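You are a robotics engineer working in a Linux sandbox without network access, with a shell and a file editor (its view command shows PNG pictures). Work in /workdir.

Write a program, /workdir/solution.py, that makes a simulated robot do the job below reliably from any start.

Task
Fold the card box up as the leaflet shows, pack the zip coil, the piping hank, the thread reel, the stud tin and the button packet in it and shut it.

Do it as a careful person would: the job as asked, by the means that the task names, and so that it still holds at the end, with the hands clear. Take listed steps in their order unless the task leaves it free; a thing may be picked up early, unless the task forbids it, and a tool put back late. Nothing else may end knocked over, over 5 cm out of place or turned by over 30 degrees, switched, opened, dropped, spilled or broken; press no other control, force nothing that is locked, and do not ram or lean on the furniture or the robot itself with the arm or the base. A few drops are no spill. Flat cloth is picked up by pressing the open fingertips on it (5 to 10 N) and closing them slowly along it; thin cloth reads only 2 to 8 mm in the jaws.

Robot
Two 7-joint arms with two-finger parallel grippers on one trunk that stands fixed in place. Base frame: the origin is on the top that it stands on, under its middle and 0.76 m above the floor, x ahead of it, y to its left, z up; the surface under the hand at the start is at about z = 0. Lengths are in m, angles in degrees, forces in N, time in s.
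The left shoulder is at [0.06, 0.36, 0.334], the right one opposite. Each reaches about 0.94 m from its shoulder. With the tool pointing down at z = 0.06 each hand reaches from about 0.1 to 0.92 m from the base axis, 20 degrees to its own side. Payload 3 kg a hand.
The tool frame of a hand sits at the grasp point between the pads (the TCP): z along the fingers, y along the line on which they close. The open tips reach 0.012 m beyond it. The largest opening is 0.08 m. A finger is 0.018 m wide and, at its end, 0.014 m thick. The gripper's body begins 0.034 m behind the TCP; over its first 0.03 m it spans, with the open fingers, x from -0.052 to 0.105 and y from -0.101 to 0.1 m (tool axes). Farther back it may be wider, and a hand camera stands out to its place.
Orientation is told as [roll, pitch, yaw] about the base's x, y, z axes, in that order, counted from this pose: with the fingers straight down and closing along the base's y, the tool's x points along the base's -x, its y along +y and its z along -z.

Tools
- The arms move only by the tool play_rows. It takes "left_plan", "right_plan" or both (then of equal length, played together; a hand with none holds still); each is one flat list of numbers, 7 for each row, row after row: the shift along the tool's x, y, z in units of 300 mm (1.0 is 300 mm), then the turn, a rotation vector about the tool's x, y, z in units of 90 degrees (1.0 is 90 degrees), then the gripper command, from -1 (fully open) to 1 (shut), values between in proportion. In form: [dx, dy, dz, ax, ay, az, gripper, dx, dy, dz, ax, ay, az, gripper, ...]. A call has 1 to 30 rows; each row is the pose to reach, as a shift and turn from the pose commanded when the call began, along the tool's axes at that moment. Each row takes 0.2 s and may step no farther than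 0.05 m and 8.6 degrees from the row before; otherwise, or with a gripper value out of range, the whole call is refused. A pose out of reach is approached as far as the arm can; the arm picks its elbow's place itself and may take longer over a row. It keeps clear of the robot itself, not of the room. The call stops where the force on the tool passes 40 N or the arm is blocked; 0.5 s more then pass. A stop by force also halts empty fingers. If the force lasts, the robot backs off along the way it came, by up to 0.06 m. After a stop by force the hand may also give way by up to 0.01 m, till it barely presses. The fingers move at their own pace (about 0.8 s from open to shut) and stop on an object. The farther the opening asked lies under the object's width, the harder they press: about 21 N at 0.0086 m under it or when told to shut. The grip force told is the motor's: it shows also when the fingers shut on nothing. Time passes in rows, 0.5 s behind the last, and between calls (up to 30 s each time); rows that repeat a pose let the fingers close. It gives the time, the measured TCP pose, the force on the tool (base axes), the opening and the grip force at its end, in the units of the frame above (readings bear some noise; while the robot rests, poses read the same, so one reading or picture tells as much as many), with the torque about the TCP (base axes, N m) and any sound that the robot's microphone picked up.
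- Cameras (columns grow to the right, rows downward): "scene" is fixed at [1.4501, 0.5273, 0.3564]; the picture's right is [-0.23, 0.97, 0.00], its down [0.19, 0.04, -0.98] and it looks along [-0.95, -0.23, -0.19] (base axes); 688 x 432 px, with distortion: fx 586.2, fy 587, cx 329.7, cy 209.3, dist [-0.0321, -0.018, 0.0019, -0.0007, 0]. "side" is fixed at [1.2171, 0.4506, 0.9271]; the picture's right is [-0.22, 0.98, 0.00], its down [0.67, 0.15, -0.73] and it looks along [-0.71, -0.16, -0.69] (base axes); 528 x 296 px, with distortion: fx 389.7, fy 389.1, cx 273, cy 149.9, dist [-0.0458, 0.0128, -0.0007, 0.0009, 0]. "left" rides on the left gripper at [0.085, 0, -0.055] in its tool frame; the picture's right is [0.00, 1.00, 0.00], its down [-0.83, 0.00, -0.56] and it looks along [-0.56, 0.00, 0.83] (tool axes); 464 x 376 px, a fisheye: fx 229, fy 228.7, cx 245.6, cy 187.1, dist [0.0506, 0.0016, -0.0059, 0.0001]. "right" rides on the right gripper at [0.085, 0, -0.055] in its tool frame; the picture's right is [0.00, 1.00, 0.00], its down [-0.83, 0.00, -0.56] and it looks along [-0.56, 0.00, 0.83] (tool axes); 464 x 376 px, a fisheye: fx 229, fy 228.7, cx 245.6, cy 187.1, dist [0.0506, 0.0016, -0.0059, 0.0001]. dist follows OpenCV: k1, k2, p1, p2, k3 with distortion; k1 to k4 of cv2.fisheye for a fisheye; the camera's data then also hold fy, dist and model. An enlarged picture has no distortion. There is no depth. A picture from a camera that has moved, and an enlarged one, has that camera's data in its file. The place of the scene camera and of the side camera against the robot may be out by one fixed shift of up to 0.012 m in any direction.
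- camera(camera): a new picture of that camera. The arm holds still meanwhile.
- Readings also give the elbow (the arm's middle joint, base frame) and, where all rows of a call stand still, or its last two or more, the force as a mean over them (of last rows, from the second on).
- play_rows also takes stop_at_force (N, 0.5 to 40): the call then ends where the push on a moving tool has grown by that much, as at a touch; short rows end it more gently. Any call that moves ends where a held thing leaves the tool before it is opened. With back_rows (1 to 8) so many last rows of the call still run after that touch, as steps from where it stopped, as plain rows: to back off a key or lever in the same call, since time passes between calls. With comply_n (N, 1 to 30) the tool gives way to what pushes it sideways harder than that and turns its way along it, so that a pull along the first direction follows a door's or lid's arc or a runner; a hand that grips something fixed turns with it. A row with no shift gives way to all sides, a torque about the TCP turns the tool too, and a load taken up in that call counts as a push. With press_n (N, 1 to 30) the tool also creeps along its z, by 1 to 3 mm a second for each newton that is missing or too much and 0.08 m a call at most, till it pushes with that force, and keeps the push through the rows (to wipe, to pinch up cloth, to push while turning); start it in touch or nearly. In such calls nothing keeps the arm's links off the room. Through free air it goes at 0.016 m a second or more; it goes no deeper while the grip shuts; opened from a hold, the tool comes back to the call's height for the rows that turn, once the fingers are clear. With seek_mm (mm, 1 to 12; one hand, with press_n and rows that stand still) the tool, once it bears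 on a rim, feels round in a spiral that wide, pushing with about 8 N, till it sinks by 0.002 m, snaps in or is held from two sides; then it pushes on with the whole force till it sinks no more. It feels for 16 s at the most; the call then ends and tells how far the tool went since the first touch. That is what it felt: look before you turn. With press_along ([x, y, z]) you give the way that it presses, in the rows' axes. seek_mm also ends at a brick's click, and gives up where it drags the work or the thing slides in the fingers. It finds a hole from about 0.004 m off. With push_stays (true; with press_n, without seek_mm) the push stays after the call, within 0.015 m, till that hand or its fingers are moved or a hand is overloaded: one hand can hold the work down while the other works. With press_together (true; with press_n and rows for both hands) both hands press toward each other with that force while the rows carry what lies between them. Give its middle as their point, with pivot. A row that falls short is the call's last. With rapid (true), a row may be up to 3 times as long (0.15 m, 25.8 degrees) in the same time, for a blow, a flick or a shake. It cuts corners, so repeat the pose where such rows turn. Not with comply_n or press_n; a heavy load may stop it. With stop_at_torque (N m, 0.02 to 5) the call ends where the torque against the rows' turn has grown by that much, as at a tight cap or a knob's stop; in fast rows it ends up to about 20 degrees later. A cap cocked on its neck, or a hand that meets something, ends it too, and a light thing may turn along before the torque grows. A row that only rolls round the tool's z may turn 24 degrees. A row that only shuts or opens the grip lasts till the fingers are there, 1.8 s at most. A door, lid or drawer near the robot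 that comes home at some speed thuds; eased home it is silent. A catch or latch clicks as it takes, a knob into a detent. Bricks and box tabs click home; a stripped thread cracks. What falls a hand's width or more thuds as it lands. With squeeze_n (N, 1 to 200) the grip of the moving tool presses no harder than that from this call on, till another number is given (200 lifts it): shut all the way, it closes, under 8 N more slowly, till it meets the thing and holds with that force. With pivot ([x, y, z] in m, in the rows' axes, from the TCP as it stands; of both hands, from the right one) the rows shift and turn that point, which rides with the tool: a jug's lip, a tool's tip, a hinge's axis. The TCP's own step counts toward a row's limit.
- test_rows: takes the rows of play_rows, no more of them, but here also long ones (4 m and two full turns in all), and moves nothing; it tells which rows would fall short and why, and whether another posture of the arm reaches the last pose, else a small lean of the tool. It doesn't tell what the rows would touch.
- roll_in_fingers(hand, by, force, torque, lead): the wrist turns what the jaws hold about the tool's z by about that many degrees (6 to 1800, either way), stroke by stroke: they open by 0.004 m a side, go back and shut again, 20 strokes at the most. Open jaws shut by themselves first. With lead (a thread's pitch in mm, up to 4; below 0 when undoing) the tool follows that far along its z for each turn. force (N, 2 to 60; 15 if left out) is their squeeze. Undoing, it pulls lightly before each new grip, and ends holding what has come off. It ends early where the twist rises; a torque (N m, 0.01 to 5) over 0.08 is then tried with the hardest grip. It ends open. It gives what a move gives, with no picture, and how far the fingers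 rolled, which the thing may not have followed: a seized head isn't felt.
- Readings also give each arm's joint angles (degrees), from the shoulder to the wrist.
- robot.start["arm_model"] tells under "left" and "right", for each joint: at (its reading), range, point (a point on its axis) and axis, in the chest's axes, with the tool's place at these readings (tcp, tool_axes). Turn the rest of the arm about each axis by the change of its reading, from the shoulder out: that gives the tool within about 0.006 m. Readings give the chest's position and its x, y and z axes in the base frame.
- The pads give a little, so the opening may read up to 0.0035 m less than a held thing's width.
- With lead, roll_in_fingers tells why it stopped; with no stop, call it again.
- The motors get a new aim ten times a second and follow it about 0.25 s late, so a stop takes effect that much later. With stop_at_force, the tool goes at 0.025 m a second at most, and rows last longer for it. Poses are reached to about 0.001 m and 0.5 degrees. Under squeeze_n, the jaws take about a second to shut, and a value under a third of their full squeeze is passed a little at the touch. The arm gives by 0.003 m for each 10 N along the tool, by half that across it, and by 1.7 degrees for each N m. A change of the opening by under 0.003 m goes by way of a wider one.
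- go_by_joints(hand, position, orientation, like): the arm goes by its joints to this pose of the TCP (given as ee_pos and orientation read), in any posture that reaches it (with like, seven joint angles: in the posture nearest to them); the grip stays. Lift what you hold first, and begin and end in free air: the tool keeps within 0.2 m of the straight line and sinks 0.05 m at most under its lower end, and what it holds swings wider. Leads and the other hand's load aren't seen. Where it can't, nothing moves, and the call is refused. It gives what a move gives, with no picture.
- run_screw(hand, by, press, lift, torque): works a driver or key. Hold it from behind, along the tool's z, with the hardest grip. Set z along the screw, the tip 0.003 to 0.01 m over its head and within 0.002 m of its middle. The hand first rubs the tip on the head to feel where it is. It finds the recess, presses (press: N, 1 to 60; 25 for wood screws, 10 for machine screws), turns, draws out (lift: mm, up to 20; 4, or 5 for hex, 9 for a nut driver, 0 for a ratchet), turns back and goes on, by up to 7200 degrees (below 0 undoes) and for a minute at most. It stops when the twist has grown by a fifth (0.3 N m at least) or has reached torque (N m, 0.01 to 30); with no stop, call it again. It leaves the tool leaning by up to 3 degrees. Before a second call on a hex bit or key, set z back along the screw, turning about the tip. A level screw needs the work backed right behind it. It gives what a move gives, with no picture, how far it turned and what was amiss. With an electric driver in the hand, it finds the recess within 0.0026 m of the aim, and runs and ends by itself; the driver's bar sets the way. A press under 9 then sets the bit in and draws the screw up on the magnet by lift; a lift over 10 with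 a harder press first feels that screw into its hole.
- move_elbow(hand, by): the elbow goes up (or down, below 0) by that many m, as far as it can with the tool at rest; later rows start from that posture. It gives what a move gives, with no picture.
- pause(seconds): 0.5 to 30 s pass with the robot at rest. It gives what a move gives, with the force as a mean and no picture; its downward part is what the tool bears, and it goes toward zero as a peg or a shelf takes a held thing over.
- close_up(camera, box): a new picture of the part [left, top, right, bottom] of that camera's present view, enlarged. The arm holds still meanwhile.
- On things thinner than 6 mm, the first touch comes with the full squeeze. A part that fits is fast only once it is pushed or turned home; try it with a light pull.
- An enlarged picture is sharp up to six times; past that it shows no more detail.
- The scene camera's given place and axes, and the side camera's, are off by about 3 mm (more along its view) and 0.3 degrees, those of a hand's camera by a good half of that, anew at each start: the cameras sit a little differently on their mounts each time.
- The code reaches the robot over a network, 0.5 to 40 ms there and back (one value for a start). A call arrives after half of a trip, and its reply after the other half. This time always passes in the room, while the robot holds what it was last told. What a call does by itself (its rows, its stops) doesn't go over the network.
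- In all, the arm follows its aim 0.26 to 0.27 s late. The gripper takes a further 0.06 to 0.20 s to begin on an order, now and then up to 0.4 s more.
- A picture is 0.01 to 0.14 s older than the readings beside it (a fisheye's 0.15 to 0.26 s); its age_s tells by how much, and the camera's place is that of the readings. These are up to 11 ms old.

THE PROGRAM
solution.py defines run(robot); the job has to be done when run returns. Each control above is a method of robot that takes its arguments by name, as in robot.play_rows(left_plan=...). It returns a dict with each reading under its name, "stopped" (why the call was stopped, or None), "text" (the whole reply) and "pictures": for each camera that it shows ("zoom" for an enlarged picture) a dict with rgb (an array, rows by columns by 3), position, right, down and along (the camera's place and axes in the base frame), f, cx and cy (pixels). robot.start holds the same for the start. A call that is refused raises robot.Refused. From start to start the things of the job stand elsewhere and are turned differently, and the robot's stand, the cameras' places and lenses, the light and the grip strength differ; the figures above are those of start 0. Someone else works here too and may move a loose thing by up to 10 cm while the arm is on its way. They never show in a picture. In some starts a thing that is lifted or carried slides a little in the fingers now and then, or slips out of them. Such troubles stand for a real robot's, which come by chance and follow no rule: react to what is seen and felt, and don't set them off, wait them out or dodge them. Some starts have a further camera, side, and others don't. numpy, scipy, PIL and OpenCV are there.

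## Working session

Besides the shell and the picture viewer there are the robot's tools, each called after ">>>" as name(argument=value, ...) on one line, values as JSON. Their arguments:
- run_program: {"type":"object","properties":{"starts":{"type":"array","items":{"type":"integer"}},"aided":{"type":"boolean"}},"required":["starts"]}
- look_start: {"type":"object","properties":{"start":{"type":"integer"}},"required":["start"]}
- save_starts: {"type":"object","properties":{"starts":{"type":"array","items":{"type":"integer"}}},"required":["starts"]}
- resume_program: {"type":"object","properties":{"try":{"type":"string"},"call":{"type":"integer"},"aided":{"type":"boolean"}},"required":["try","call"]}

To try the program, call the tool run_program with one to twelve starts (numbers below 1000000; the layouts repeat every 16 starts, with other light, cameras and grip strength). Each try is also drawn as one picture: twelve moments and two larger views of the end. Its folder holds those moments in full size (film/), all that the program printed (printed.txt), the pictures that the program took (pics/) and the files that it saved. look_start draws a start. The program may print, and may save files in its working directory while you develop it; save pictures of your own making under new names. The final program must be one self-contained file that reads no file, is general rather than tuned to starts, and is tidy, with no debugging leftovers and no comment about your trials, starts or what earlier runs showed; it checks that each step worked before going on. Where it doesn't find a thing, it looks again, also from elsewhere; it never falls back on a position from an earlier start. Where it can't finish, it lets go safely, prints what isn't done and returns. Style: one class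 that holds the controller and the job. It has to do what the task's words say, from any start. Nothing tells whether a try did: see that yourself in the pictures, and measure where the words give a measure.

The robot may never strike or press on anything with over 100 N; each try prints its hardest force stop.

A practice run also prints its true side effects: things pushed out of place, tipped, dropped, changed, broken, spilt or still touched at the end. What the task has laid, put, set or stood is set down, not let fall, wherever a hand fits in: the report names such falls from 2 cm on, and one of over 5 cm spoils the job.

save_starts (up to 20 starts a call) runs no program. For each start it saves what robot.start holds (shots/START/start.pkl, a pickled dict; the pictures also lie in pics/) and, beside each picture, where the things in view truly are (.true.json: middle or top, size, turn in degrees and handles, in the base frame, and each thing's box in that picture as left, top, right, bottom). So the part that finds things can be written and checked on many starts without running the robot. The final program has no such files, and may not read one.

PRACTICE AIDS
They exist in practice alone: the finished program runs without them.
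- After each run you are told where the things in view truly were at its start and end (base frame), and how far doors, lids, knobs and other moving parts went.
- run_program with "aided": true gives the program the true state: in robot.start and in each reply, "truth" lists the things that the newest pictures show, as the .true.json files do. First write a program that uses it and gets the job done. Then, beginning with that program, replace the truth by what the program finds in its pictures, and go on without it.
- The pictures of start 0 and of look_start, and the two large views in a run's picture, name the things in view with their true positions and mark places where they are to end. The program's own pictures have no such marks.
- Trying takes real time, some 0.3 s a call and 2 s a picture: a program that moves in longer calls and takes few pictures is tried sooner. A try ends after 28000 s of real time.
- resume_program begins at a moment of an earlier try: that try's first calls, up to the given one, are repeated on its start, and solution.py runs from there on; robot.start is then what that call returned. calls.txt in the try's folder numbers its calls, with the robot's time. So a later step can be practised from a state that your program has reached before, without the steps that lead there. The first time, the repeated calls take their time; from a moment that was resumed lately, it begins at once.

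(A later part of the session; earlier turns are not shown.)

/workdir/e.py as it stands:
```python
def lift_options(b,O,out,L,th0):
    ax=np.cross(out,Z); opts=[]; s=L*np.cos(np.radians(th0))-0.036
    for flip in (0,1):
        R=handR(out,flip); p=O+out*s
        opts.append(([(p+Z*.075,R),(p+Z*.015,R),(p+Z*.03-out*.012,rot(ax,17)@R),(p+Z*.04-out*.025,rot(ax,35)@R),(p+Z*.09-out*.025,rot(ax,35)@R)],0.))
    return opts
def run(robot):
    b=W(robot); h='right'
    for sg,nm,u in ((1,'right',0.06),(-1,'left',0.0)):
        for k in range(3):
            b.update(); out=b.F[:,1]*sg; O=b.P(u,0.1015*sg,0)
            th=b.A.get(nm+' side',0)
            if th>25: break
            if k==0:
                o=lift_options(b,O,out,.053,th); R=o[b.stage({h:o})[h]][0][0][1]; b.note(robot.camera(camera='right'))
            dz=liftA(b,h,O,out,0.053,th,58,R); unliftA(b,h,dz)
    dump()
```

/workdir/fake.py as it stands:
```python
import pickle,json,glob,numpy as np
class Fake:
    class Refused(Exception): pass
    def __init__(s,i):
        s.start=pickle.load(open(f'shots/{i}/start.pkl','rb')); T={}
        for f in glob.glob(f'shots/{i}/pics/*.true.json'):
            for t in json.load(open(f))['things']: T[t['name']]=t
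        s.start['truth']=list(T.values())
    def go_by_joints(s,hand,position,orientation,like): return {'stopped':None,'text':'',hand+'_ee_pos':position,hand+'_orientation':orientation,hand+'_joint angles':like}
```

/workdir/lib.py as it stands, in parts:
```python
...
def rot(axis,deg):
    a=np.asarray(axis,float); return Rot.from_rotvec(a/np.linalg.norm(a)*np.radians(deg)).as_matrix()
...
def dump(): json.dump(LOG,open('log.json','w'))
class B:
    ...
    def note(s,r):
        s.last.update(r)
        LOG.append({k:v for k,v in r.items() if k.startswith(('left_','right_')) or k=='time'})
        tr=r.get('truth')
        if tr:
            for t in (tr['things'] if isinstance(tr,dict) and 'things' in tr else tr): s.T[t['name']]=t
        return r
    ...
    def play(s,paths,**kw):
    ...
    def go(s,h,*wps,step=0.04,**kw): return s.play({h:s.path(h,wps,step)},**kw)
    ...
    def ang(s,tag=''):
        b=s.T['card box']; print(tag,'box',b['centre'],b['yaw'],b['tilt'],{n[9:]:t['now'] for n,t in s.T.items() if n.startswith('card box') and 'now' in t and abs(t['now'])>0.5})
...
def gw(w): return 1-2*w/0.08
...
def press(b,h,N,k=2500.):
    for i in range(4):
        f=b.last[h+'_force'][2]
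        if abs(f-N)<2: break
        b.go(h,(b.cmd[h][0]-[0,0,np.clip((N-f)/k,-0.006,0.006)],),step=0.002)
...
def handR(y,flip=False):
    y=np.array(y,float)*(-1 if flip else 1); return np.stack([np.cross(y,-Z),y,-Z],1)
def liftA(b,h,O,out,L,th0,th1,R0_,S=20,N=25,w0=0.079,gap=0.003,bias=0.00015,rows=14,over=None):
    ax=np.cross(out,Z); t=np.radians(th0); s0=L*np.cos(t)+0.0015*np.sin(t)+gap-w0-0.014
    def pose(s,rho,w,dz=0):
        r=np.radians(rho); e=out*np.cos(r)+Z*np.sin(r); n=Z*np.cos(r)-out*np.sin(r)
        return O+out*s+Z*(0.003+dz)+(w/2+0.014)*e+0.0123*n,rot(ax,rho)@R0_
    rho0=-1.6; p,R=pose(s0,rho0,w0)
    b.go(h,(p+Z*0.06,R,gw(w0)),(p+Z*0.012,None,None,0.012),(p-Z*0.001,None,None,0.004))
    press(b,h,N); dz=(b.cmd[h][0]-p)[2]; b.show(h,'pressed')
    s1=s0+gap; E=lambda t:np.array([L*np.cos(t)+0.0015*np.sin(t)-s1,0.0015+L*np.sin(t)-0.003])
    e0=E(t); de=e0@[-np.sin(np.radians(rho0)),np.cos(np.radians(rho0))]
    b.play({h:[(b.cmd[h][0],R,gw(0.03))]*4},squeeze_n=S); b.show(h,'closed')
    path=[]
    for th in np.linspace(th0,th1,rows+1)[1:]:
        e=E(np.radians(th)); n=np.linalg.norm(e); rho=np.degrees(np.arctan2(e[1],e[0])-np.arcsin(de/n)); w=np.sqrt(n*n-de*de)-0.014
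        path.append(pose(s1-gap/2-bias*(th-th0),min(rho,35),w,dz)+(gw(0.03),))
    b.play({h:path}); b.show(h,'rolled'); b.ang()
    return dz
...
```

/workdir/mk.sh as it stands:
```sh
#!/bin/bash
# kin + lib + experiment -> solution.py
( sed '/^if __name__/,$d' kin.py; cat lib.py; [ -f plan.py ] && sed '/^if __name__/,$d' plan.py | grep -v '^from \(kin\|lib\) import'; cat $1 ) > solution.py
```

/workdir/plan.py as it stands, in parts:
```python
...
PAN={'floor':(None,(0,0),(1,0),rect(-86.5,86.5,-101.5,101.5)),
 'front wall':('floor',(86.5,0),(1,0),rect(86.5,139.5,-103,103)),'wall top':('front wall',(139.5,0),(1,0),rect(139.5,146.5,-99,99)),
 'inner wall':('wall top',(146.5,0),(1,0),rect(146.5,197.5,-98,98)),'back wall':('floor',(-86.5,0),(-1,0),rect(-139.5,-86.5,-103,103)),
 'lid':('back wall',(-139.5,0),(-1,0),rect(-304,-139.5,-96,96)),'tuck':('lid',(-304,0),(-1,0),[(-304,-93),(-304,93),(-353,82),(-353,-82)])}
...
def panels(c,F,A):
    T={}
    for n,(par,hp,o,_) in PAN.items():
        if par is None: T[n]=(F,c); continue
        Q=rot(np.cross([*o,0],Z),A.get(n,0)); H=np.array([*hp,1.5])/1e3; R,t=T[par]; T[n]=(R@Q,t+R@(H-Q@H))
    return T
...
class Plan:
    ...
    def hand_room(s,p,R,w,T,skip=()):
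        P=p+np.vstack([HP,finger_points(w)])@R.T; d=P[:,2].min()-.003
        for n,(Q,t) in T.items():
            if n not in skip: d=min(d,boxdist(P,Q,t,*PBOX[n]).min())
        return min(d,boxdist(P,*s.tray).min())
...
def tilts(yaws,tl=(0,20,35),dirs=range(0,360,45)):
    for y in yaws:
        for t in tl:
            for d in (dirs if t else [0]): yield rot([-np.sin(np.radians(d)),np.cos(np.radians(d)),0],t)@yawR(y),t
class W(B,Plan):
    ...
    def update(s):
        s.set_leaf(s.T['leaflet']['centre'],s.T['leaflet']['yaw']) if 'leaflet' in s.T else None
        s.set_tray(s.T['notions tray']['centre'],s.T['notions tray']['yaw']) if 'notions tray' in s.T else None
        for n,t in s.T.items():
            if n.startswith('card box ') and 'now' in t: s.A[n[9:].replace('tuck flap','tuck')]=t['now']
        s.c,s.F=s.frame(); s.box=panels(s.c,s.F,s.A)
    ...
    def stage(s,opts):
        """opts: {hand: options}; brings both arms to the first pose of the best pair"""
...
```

```bash
cd /workdir && python3 - <<'EOF'
s=open('lib.py').read()
s=s[:s.index('def liftA')]+'''def liftA(b,h,O,out,L,th0,th1,R0_,S=13,N=21,w0=0.079,gap=0.003,rho0=-1.0,rows=14,force=True):
    ax=np.cross(out,Z); t=np.radians(th0); s0=L*np.cos(t)+0.0015*np.sin(t)+gap-w0-0.014
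    def pose(s,rho,w,dz=0):
        r=np.radians(rho); e=out*np.cos(r)+Z*np.sin(r); n=Z*np.cos(r)-out*np.sin(r)
        return O+out*s+Z*(0.003+dz)+(w/2+0.014)*e+0.0123*n,rot(ax,rho)@R0_
    def rep(tag):
        p,R=b.pose(h); Lr=b.last; print(' ',tag,'s %.1f z %.1f rho %.1f'%((p-O)@out*1e3,p[2]*1e3,np.degrees(np.arcsin(R[:,2]@out))),'Fs %.1f Fz %.1f T %.2f'%(np.array(Lr[h+'_force'])@out,Lr[h+'_force'][2],np.array(Lr[h+'_torque'])@ax),'w',Lr[h+'_grip_width'],Lr[h+'_grasp_force'])
    p,R=pose(s0,rho0,w0)
    b.go(h,(p+Z*0.06,R,gw(w0)),(p+Z*0.012,None,None,0.012),(p-Z*0.001,None,None,0.004))
    press(b,h,N); rep('pressed')
    b.play({h:[(b.cmd[h][0],R,gw(0.05))]*4},squeeze_n=S); rep('closed')
    w1=b.last[h+'_grip_width']; pc=b.cmd[h][0]
    s1=L*np.cos(t)+0.0015*np.sin(t)-w1-0.014; E=lambda t:np.array([L*np.cos(t)+0.0015*np.sin(t)-s1,0.0015+L*np.sin(t)-0.003])
    e0=E(t); de=e0@[-np.sin(np.radians(-1.8)),np.cos(np.radians(-1.8))]; off=pc-pose(s1,rho0,w1)[0]
    path=[]
    for th in np.linspace(th0,th1,rows+1)[1:]:
        e=E(np.radians(th)); n=np.linalg.norm(e); rho=np.degrees(np.arctan2(e[1],e[0])-np.arcsin(de/n)); w=np.sqrt(n*n-de*de)-0.014
        q,Q=pose(s1,min(rho,34),w); path.append((q+off-Z*0.0015,rot(ax,1.5)@Q,gw(0.04)))
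    for i in range(0,rows,7):
        b.play({h:path[i:i+7]},**(dict(press_n=N,press_along=list(b.cmd[h][1].T@-Z)) if force else {})); rep('rolled'); b.ang()
    return -0.01 if not force else 0
def unliftA(b,h,dz):
    b.go(h,(b.pose(h)[0]+Z*0.003,),step=0.004); b.go(h,(None,None,gw(0.079)),squeeze_n=200); b.go(h,(b.cmd[h][0]+Z*0.05,)); b.ang('released')
'''
open('lib.py','w').write(s)
s=open('e.py').read()
s=s.replace("for k in range(3)","for k in range(2)").replace("th,58,R)","th,58,R,force=sg>0)").replace("if th>25","if th>18")
open('e.py','w').write(s)
EOF
./mk.sh e.py
```

```text
(no output)
```

>>> run_program(starts=[7,2], aided=true)

```text
start 7: the program ran to its end; ended at 63 s after 35 calls; force stops 1, the hardest at 40 N; side effects: none; picture: runs/024_start7/film.png
truly, at the start (base frame, m): card box middle [0.264, 0.223, 0.002], turned 107.0 degrees; zip coil middle [0.663, 0.121, 0.017], turned 29.0 degrees; card box inside top [0.263, 0.222, 0.003], turned 107.0 degrees; piping hank middle [0.619, 0.2, 0.016], turned 29.0 degrees; thread reel middle [0.71, 0.193, 0.018], turned 29.0 degrees; stud tin middle [0.655, 0.288, 0.015], turned 29.0 degrees; button packet middle [0.573, 0.283, 0.016], turned 29.0 degrees; card box right front ear middle [0.334, 0.378, 0.002], turned to -0.0 degrees (shut 90.0, open 0.0); card box left front ear middle [0.41, 0.134, 0.002], turned to -0.0 degrees (shut 90.0, open 0.0); leaflet middle [0.324, -0.156, 0.133], turned 174.0 degrees; card box inner wall middle [0.429, 0.274, 0.002], turned to -0.0 degrees (shut 90.0, open 0.0); card box wall top middle [0.401, 0.265, 0.002], turned to -0.0 degrees (shut 90.0, open 0.0); card box right side middle [0.226, 0.345, 0.002], turned to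 0.0 degrees (shut 90.0, open 0.0); card box front wall middle [0.372, 0.256, 0.002], turned to -0.0 degrees (shut 90.0, open 0.0); notions tray middle [0.651, 0.217, 0.006], turned 29.0 degrees; card box left side middle [0.302, 0.1, 0.002], turned to 0.0 degrees (shut 90.0, open 0.0)
truly, at the end (base frame, m): card box middle [0.268, 0.222, 0.002], turned 106.0 degrees; zip coil middle [0.663, 0.121, 0.017], turned 29.0 degrees; card box inside top [0.266, 0.222, 0.003], turned 106.0 degrees; piping hank middle [0.619, 0.2, 0.016], turned 29.0 degrees; thread reel middle [0.71, 0.193, 0.018], turned 29.0 degrees; stud tin middle [0.655, 0.288, 0.015], turned 29.0 degrees; button packet middle [0.573, 0.283, 0.016], turned 29.0 degrees; card box left side middle [0.303, 0.102, 0.013], turned to 24.6 degrees (shut 90.0, open 0.0); card box left back ear middle [0.195, 0.07, 0.013], turned to 0.2 degrees (shut 90.0, open 0.0); card box left front ear middle [0.411, 0.134, 0.013], turned to 0.1 degrees (shut 90.0, open 0.0); card box back wall middle [0.159, 0.19, 0.002], turned to -0.0 degrees (shut 90.0, open 0.0); card box front wall middle [0.376, 0.254, 0.002], turned to 0.1 degrees (shut 90.0, open 0.0); card box wall top middle [0.405, 0.263, 0.002], turned to -0.0 degrees (shut 90.0, open 0.0); card box inner wall middle [0.433, 0.271, 0.002], turned to -0.0 degrees (shut 90.0, open 0.0); card box left lid wing middle [0.085, 0.046, 0.002], turned to 0.0 degrees (shut 90.0, open 0.0); card box right side middle [0.232, 0.345, 0.006], turned to 8.7 degrees (shut 90.0, open 0.0)
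truly, parts that move: card box right front ear turns from 90 (shut) to 0 (open) degrees: -0 at the start, -0 to 0.5 on the way, 0.5 at the end; card box left front ear turns from 90 (shut) to 0 (open) degrees: -0 at the start, -0 to 0.1 on the way, 0.1 at the end; card box inner wall turns from 90 (shut) to 0 (open) degrees: -0 at the start, -0 to -0 on the way, -0 at the end; card box wall top turns from 90 (shut) to 0 (open) degrees: -0 at the start, -0 to -0 on the way, -0 at the end; card box right side turns from 90 (shut) to 0 (open) degrees: 0 at the start, 0 to 27.4 on the way, 8.7 at the end; card box front wall turns from 90 (shut) to 0 (open) degrees: -0 at the start, -0 to 0.1 on the way, 0.1 at the end; card box left side turns from 90 (shut) to 0 (open) degrees: 0 at the start, 0 to 56.7 on the way, 24.6 at the end; iron heat dial turns from 0 (shut) to 270 (open) degrees: 0 at the start, 0 to 0 on the way, 0 at the end
stage clear 0.027 {'left': [-0.0, 0.0, -0.0], 'right': [0.0, -0.0, 17.0]} 0.1s
  pressed s 17.7 z 13.9 rho -1.6 Fs -5.2 Fz 19.9 T -0.59 w 0.0799 0.0
  closed s 18.3 z 13.8 rho -1.7 Fs -3.0 Fz 20.2 T -0.72 w 0.0728 11.8
  rolled s 9.2 z 24.2 rho 16.2 Fs -4.9 Fz 11.8 T -0.48 w 0.0503 0.7
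 box [0.263, 0.23, 0.001] 108.0 0 {'right side': 1.2}
  rolled s 1.7 z 29.8 rho 35.9 Fs 4.3 Fz 23.6 T -0.56 w 0.0366 0.1
 box [0.263, 0.237, 0.002] 109.0 0 {'right side': 1.2}
released box [0.265, 0.223, 0.002] 107.0 0 {'right side': 1.3}
  pressed s 15.7 z 14.0 rho -1.6 Fs -5.9 Fz 20.0 T -0.67 w 0.08 1.7
  closed s 16.6 z 14.0 rho -1.4 Fs -0.9 Fz 18.7 T -0.73 w 0.0762 12.2
  rolled s 10.6 z 26.1 rho 15.1 Fs -1.4 Fz 21.6 T -1.08 w 0.0734 12.7
 box [0.265, 0.225, 0.002] 107.0 0 {'right side': 27.4}
STOP stopped in row 3 (right hand): the force on the tool passed its limit at 40 N (the reading
  rolled s 9.2 z 29.2 rho 17.0 Fs 1.0 Fz 4.0 T -0.12 w 0.0722 0.1
 box [0.267, 0.22, 0.002] 106.0 0 {'right side': 8.7}
released box [0.267, 0.22, 0.002] 106.0 0 {'right side': 8.7}
stage clear 0.027 {'left': [-0.0, 0.0, -0.0], 'right': [0.0, -0.0, 16.0]} 0.0s
  pressed s 16.0 z 13.9 rho -1.6 Fs 6.0 Fz 22.5 T -0.28 w 0.0779 0.1
  closed s 15.0 z 13.7 rho -1.7 Fs 5.3 Fz 21.1 T -0.32 w 0.074 12.4
  rolled s 8.4 z 26.1 rho 15.1 Fs 4.1 Fz 19.4 T -0.84 w 0.0713 12.3
 box [0.268, 0.221, 0.002] 106.0 0 {'right side': 8.7, 'left side': 26.0}
  rolled s -4.9 z 37.8 rho 34.1 Fs 5.7 Fz 25.7 T -0.20 w 0.0624 11.8
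 box [0.268, 0.221, 0.002] 106.0 0 {'right side': 8.7, 'left side': 56.7}
released box [0.268, 0.222, 0.002] 106.0 0 {'right side': 8.7, 'left side': 24.6}

start 2: the program crashed; ended at 0 s after 0 calls; force stops 0; side effects: none; picture: runs/024_start2/film.png
truly, at the start (base frame, m): card box middle [0.235, 0.299, 0.002], turned 91.0 degrees; zip coil middle [0.607, 0.293, 0.017], turned -179.0 degrees; card box inside top [0.233, 0.299, 0.003], turned 91.0 degrees; piping hank middle [0.609, 0.203, 0.016], turned -179.0 degrees; thread reel middle [0.532, 0.252, 0.018], turned -179.0 degrees; stud tin middle [0.536, 0.142, 0.015], turned -179.0 degrees; button packet middle [0.611, 0.108, 0.016], turned -179.0 degrees; card box right front ear middle [0.345, 0.429, 0.002], turned to -0.0 degrees (shut 90.0, open 0.0); notions tray middle [0.573, 0.203, 0.006], turned -179.0 degrees; card box inner wall middle [0.407, 0.302, 0.002], turned to -0.0 degrees (shut 90.0, open 0.0); card box wall top middle [0.378, 0.302, 0.002], turned to -0.0 degrees (shut 90.0, open 0.0); iron heat dial middle [0.92, -0.035, 0.087], turned to 0.0 degrees (shut 0.0, open 270.0); card box front wall middle [0.348, 0.301, 0.002], turned to -0.0 degrees (shut 90.0, open 0.0); leaflet middle [0.289, -0.112, 0.133], turned 171.0 degrees; card box right side middle [0.232, 0.427, 0.002], turned to -0.0 degrees (shut 90.0, open 0.0); iron middle [0.92, -0.02, 0.084], turned -90.0 degrees
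truly, at the end (base frame, m): card box middle [0.235, 0.299, 0.002], turned 91.0 degrees; zip coil middle [0.607, 0.293, 0.017], turned -179.0 degrees; card box inside top [0.233, 0.299, 0.003], turned 91.0 degrees; piping hank middle [0.609, 0.203, 0.016], turned -179.0 degrees; thread reel middle [0.532, 0.252, 0.018], turned -179.0 degrees; stud tin middle [0.536, 0.142, 0.015], turned -179.0 degrees; button packet middle [0.611, 0.108, 0.016], turned -179.0 degrees; card box right front ear middle [0.345, 0.429, 0.002], turned to -0.0 degrees (shut 90.0, open 0.0); notions tray middle [0.573, 0.203, 0.006], turned -179.0 degrees; card box inner wall middle [0.407, 0.302, 0.002], turned to -0.0 degrees (shut 90.0, open 0.0); card box wall top middle [0.378, 0.302, 0.002], turned to -0.0 degrees (shut 90.0, open 0.0); iron heat dial middle [0.92, -0.035, 0.087], turned to 0.0 degrees (shut 0.0, open 270.0); card box front wall middle [0.348, 0.301, 0.002], turned to -0.0 degrees (shut 90.0, open 0.0); leaflet middle [0.289, -0.112, 0.133], turned 171.0 degrees; card box right side middle [0.232, 0.427, 0.002], turned to -0.0 degrees (shut 90.0, open 0.0); iron middle [0.92, -0.02, 0.084], turned -90.0 degrees
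truly, parts that move: card box right front ear turns from 90 (shut) to 0 (open) degrees: -0 at the start, -0 to -0 on the way, -0 at the end; card box inner wall turns from 90 (shut) to 0 (open) degrees: -0 at the start, -0 to -0 on the way, -0 at the end; card box wall top turns from 90 (shut) to 0 (open) degrees: -0 at the start, -0 to -0 on the way, -0 at the end; iron heat dial turns from 0 (shut) to 270 (open) degrees: 0 at the start, 0 to 0 on the way, 0 at the end; card box front wall turns from 90 (shut) to 0 (open) degrees: -0 at the start, -0 to -0 on the way, -0 at the end; card box right side turns from 90 (shut) to 0 (open) degrees: -0 at the start, -0 to -0 on the way, -0 at the end
Traceback (most recent call last):
  File "solution.py", line 354, in run
    o=lift_options(b,O,out,.053,th); R=o[b.stage({h:o})[h]][0][0][1]; b.note(robot.camera(camera='right'))
                                         ~~~~~~~^^^^^^^
  File "solution.py", line 326, in stage
    if best is None: raise RuntimeError('no posture')
                     ^^^^^^^^^^^^^^^^^^^^^^^^^^^^^^^^
RuntimeError: no posture
```

```bash
cd /workdir
sed -i 's/rows=14,force=True/rows=14,force=False/' lib.py
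cat >> plan.py <<'EOF'
def pad_points(w=0.):
    P=[(x,s*(w/2+y),z) for s in (1,-1) for x in np.linspace(-.009,.009,7) for y in np.linspace(0,.0145,6) for z in np.linspace(-.0055,.0123,9) if abs(x)>.0089 or y<1e-6 or y>.0144 or z>.012]
    P+=[(x,s*(w/2+.0145+(-.0055-z)*.55),z) for s in (1,-1) for x in np.linspace(-.0095,.0095,5) for z in np.linspace(-.025,-.007,9)]
    P+=[(x,s*(w/2+y+(-.0055-z)*.55),z) for s in (1,-1) for x in (-.0095,.0095) for y in (.009,) for z in np.linspace(-.025,-.007,9)]
    return np.array(P)
PAD=pad_points()
def hinge(b,name,A=None):
    """point on the crease, its axis, the flat panel's direction and normal, the panel's length"""
    par,hp,o,poly=PAN[name]; R,t=panels(b.c,b.F,{**b.A,**(A or {})})[par]; o=np.array([*o,0.])
    return t+R@(np.array([*hp,1.5])/1e3),R@np.cross(o,Z),R@o,R@Z,((np.array(poly)-hp)@o[:2]).max()/1e3
def touch(H,d,n,L,R,r,zmin=.002,back=0.):
    """TCP position at which the shut fingers touch the panel from behind, their end r from the crease"""
    X=PAD@R.T; tip=R[:,2]*.0123
    for r in np.arange(r,L+.03,.001):
        a=r-tip@d; m=(X@d+a<=L)
        if not m.any(): return None
        p=H+d*a+n*(-.0015-back-(X[m]@n).max())
        if p[2]+X[:,2].min()>=zmin: return p
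def sweep_poses(b,name,R,along,angles,r,zmin=.002,back=0.):
    H,ax,d0,n0,L=hinge(b,name); out=[]
    for t in np.radians(angles):
        out.append(touch(H+ax*along,d0*np.cos(t)+n0*np.sin(t),n0*np.cos(t)-d0*np.sin(t),L,R,r,zmin,back))
    return out
def sweep_options(b,name,alongs,t0,t1,r,orients,zmin=.002):
    opts=[]; keys=np.linspace(t0,t1,5); Ts=[panels(b.c,b.F,{**b.A,name:t}) for t in keys]
    for R,tl in orients:
        for al in alongs:
            P=sweep_poses(b,name,R,al,keys,r,zmin); s0=sweep_poses(b,name,R,al,[t0],r,zmin,.008)[0]
            if s0 is None or any(p is None for p in P): continue
            room=min(b.hand_room(p,R,0,T) for p,T in zip([s0]+P[1:],Ts))
            if room>.003: opts.append(([(s0*[1,1,0]+Z*max(.115,s0[2]+.06),R),(s0,R)]+[(p,R) for p in P[1:]],min(room,.01)-tl*.0003,al))
    return opts
def hold_options(b,places,orients,w=.06,Ts=None):
    opts=[]
    for R,tl in orients:
        z=.003-(pad_points(w)@R.T)[:,2].min()
        for u,v,m in places:
            p=b.P(u,v,z); room=min(b.hand_room(p,R,w,{k:x for k,x in T.items()}) for T in (Ts or [b.box]))
            if room>.004: opts.append(([(p*[1,1,0]+Z*.115,R),(p,R)],m+min(room,.01)-tl*.0003))
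    return opts
def hold(b,h,opt,w=.06,N=18):
    p,R=opt[0][1]; b.go(h,(None,R,gw(w)),(p+Z*.015,R),(p-Z*.001,None,None,.005),squeeze_n=200); press(b,h,N)
def unhold(b,h):
    p=b.pose(h)[0]; b.go(h,(p+Z*.004,None,None,.004),(p*[1,1,0]+Z*.115,))
def yaws(b,step=30,tl=(0,),about=None):
    y0=np.degrees(np.arctan2(b.F[1,0],b.F[0,0])); return list(tilts(y0+np.arange(0,360,step),tl))
def sweep(b,h,name,opt,t0,t1,r,tb,zmin=.002,step=7):
    R=opt[0][0][1]; al=opt[2]
    b.go(h,(None,None,1),(opt[0][1][0]+Z*.02,R),(opt[0][1][0],None,None,.01))
    ang=np.linspace(t0,t1,int((t1-t0)/step)+2)
    for part in np.array_split(ang,3):
        b.play({h:[(p,R,1) for p in sweep_poses(b,name,R,al,part,r,zmin)]}); print('  at %.0f'%part[-1],'F',(b.F.T@b.last[h+'_force']).round(1),end=''); b.ang()
    P=sweep_poses(b,name,R,al,np.linspace(t1,tb,int((t1-tb)/12)+2),r,zmin)
    b.go(h,*[(p,R) for p in P],(P[-1]*[1,1,0]+Z*.115,)); b.ang('rest')
EOF
cat > e.py <<'EOF'
def lift_options(b,O,out,L,th0):
    ax=np.cross(out,Z); opts=[]; s=L*np.cos(np.radians(th0))-0.036
    for flip in (0,1):
        R=handR(out,flip); p=O+out*s
        opts.append(([(p+Z*.075,R),(p+Z*.015,R),(p+Z*.03-out*.012,rot(ax,17)@R),(p+Z*.04-out*.025,rot(ax,35)@R),(p+Z*.09-out*.025,rot(ax,35)@R)],0.))
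    return opts
def run(robot):
    b=W(robot); b.note(robot.camera(camera='side')); b.update()
    h='right'; out=b.F[:,1]; O=b.P(.06,.1015,0); th=b.A['right side']
    o=lift_options(b,O,out,.053,th); R=o[b.stage({h:o})[h]][0][0][1]; b.note(robot.camera(camera='right'))
    unliftA(b,h,liftA(b,h,O,out,0.053,th,58,R))
    for sg,nm,h,o in ((1,'right','left','right'),(-1,'left','right','left')):
        b.update(); name=nm+' side'; th=b.A[name]
        so=sweep_options(b,name,(-.06,0,.06),th,160,.042,yaws(b,30,(0,20)))
        ho=hold_options(b,[(u,-sg*v,0) for u in (-.05,0,.05) for v in (.0,.04)]+[(.11,0,-.005),(-.11,0,-.005)],yaws(b,30))
        print(len(so),len(ho)); k=b.stage({h:so,o:ho}); print('hold at',b.F.T@(ho[k[o]][0][1][0]-b.c),'sweep at',so[k[h]][2])
        hold(b,o,ho[k[o]]); sweep(b,h,name,so[k[h]],th,160,.042,80); robot.camera(camera='scene'); unhold(b,o)
    dump()
EOF
./mk.sh e.py; tail -1 runs/024_start7/calls.txt
```

```text
35 62.9 s play_rows
```

>>> resume_program(try="runs/024_start7", call=35, aided=true)

```text
start 7: the program crashed; ended at 64 s after 1 calls; force stops 0; side effects: none; picture: runs/025_start7/film.png
truly, at the start (base frame, m): card box middle [0.264, 0.223, 0.002], turned 107.0 degrees; zip coil middle [0.663, 0.121, 0.017], turned 29.0 degrees; card box inside top [0.263, 0.222, 0.003], turned 107.0 degrees; piping hank middle [0.619, 0.2, 0.016], turned 29.0 degrees; thread reel middle [0.71, 0.193, 0.018], turned 29.0 degrees; stud tin middle [0.655, 0.288, 0.015], turned 29.0 degrees; button packet middle [0.573, 0.283, 0.016], turned 29.0 degrees; card box right front ear middle [0.334, 0.378, 0.002], turned to -0.0 degrees (shut 90.0, open 0.0); card box left front ear middle [0.41, 0.134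, 0.002], turned to -0.0 degrees (shut 90.0, open 0.0); leaflet middle [0.324, -0.156, 0.133], turned 174.0 degrees; card box inner wall middle [0.429, 0.274, 0.002], turned to -0.0 degrees (shut 90.0, open 0.0); card box wall top middle [0.401, 0.265, 0.002], turned to -0.0 degrees (shut 90.0, open 0.0); card box right side middle [0.226, 0.345, 0.002], turned to 0.0 degrees (shut 90.0, open 0.0); card box front wall middle [0.372, 0.256, 0.002], turned to -0.0 degrees (shut 90.0, open 0.0); notions tray middle [0.651, 0.217, 0.006], turned 29.0 degrees; card box left side middle [0.302, 0.1, 0.002], turned to 0.0 degrees (shut 90.0, open 0.0)
truly, at the end (base frame, m): card box middle [0.273, 0.214, 0.002], turned 106.0 degrees; zip coil middle [0.663, 0.121, 0.017], turned 29.0 degrees; card box inside top [0.271, 0.213, 0.003], turned 106.0 degrees; piping hank middle [0.619, 0.2, 0.016], turned 29.0 degrees; thread reel middle [0.71, 0.193, 0.018], turned 29.0 degrees; stud tin middle [0.655, 0.288, 0.015], turned 29.0 degrees; button packet middle [0.573, 0.283, 0.016], turned 29.0 degrees; card box left side middle [0.307, 0.091, 0.005], turned to 7.7 degrees (shut 90.0, open 0.0); card box left back ear middle [0.199, 0.061, 0.005], turned to 0.2 degrees (shut 90.0, open 0.0); card box left front ear middle [0.415, 0.121, 0.005], turned to 0.0 degrees (shut 90.0, open 0.0); card box back wall middle [0.164, 0.183, 0.002], turned to -0.0 degrees (shut 90.0, open 0.0); card box front wall middle [0.382, 0.245, 0.002], turned to 0.0 degrees (shut 90.0, open 0.0); card box wall top middle [0.41, 0.253, 0.002], turned to 0.0 degrees (shut 90.0, open 0.0); card box inner wall middle [0.439, 0.261, 0.002], turned to -0.0 degrees (shut 90.0, open 0.0); card box right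 side middle [0.238, 0.337, 0.002], turned to 0.1 degrees (shut 90.0, open 0.0); card box left lid wing middle [0.088, 0.04, 0.002], turned to 0.0 degrees (shut 90.0, open 0.0)
truly, parts that move: card box right front ear turns from 90 (shut) to 0 (open) degrees: -0 at the start, -0 to 0.1 on the way, 0.1 at the end; card box left front ear turns from 90 (shut) to 0 (open) degrees: -0 at the start, -0 to -0 on the way, 0 at the end; card box inner wall turns from 90 (shut) to 0 (open) degrees: -0 at the start, -0 to -0 on the way, -0 at the end; card box wall top turns from 90 (shut) to 0 (open) degrees: -0 at the start, -0 to -0 on the way, 0 at the end; card box right side turns from 90 (shut) to 0 (open) degrees: 0 at the start, 0 to 0.1 on the way, 0.1 at the end; card box front wall turns from 90 (shut) to 0 (open) degrees: -0 at the start, -0 to 0.1 on the way, 0 at the end; card box left side turns from 90 (shut) to 0 (open) degrees: 0 at the start, 0 to 25.9 on the way, 7.7 at the end; iron heat dial turns from 0 (shut) to 270 (open) degrees: 0 at the start, 0 to 0 on the way, 0 at the end
Traceback (most recent call last):
  File "solution.py", line 403, in run
    o=lift_options(b,O,out,.053,th); R=o[b.stage({h:o})[h]][0][0][1]; b.note(robot.camera(camera='right'))
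                                         ~~~~~~~^^^^^^^
  File "solution.py", line 325, in stage
    t=time.time(); best=s.pair(*[opts[h] if h in opts else s.parks(h) for h in ('left','right')])
                        ~~~~~~^^^^^^^^^^^^^^^^^^^^^^^^^^^^^^^^^^^^^^^^^^^^^^^^^^^^^^^^^^^^^^^^^^^
  File "solution.py", line 248, in pair
    A=s.postures('left',optL,s.trunk('right'),40); Bb=s.postures('right',optR,s.trunk('left'),40)
  File "solution.py", line 235, in postures
    S=spheres(h,Q); sc=np.minimum(sc,s.fixed(h,S)); m=np.minimum(Q-lo,hi-Q); m[:,3]=np.minimum(m[:,3]*2,-.6-Q[:,3])
                                     ~~~~~~~^^^^^
  File "solution.py", line 204, in fixed
    d=np.minimum((boxdist(A,*s.leaf)-r).min(-1)-.01,(S[...,ARM&(LK<7),2]-SR[ARM&(LK<7)]).min(-1)-.07)
                  ~~~~~~~^^^^^^^^^^^
TypeError: Value after * must be an iterable, not NoneType
```

```bash
cd /workdir; ls; wc -l kin.py lib.py plan.py e.py
```

```text
an.py
cam.py
e.py
fake.py
kin.py
last.sh
lay.py
lib.py
mk.sh
mont.py
pics
plan.py
runs
shots
solution.py
start0
w
   65 kin.py
  102 lib.py
  234 plan.py
   18 e.py
  419 total
```

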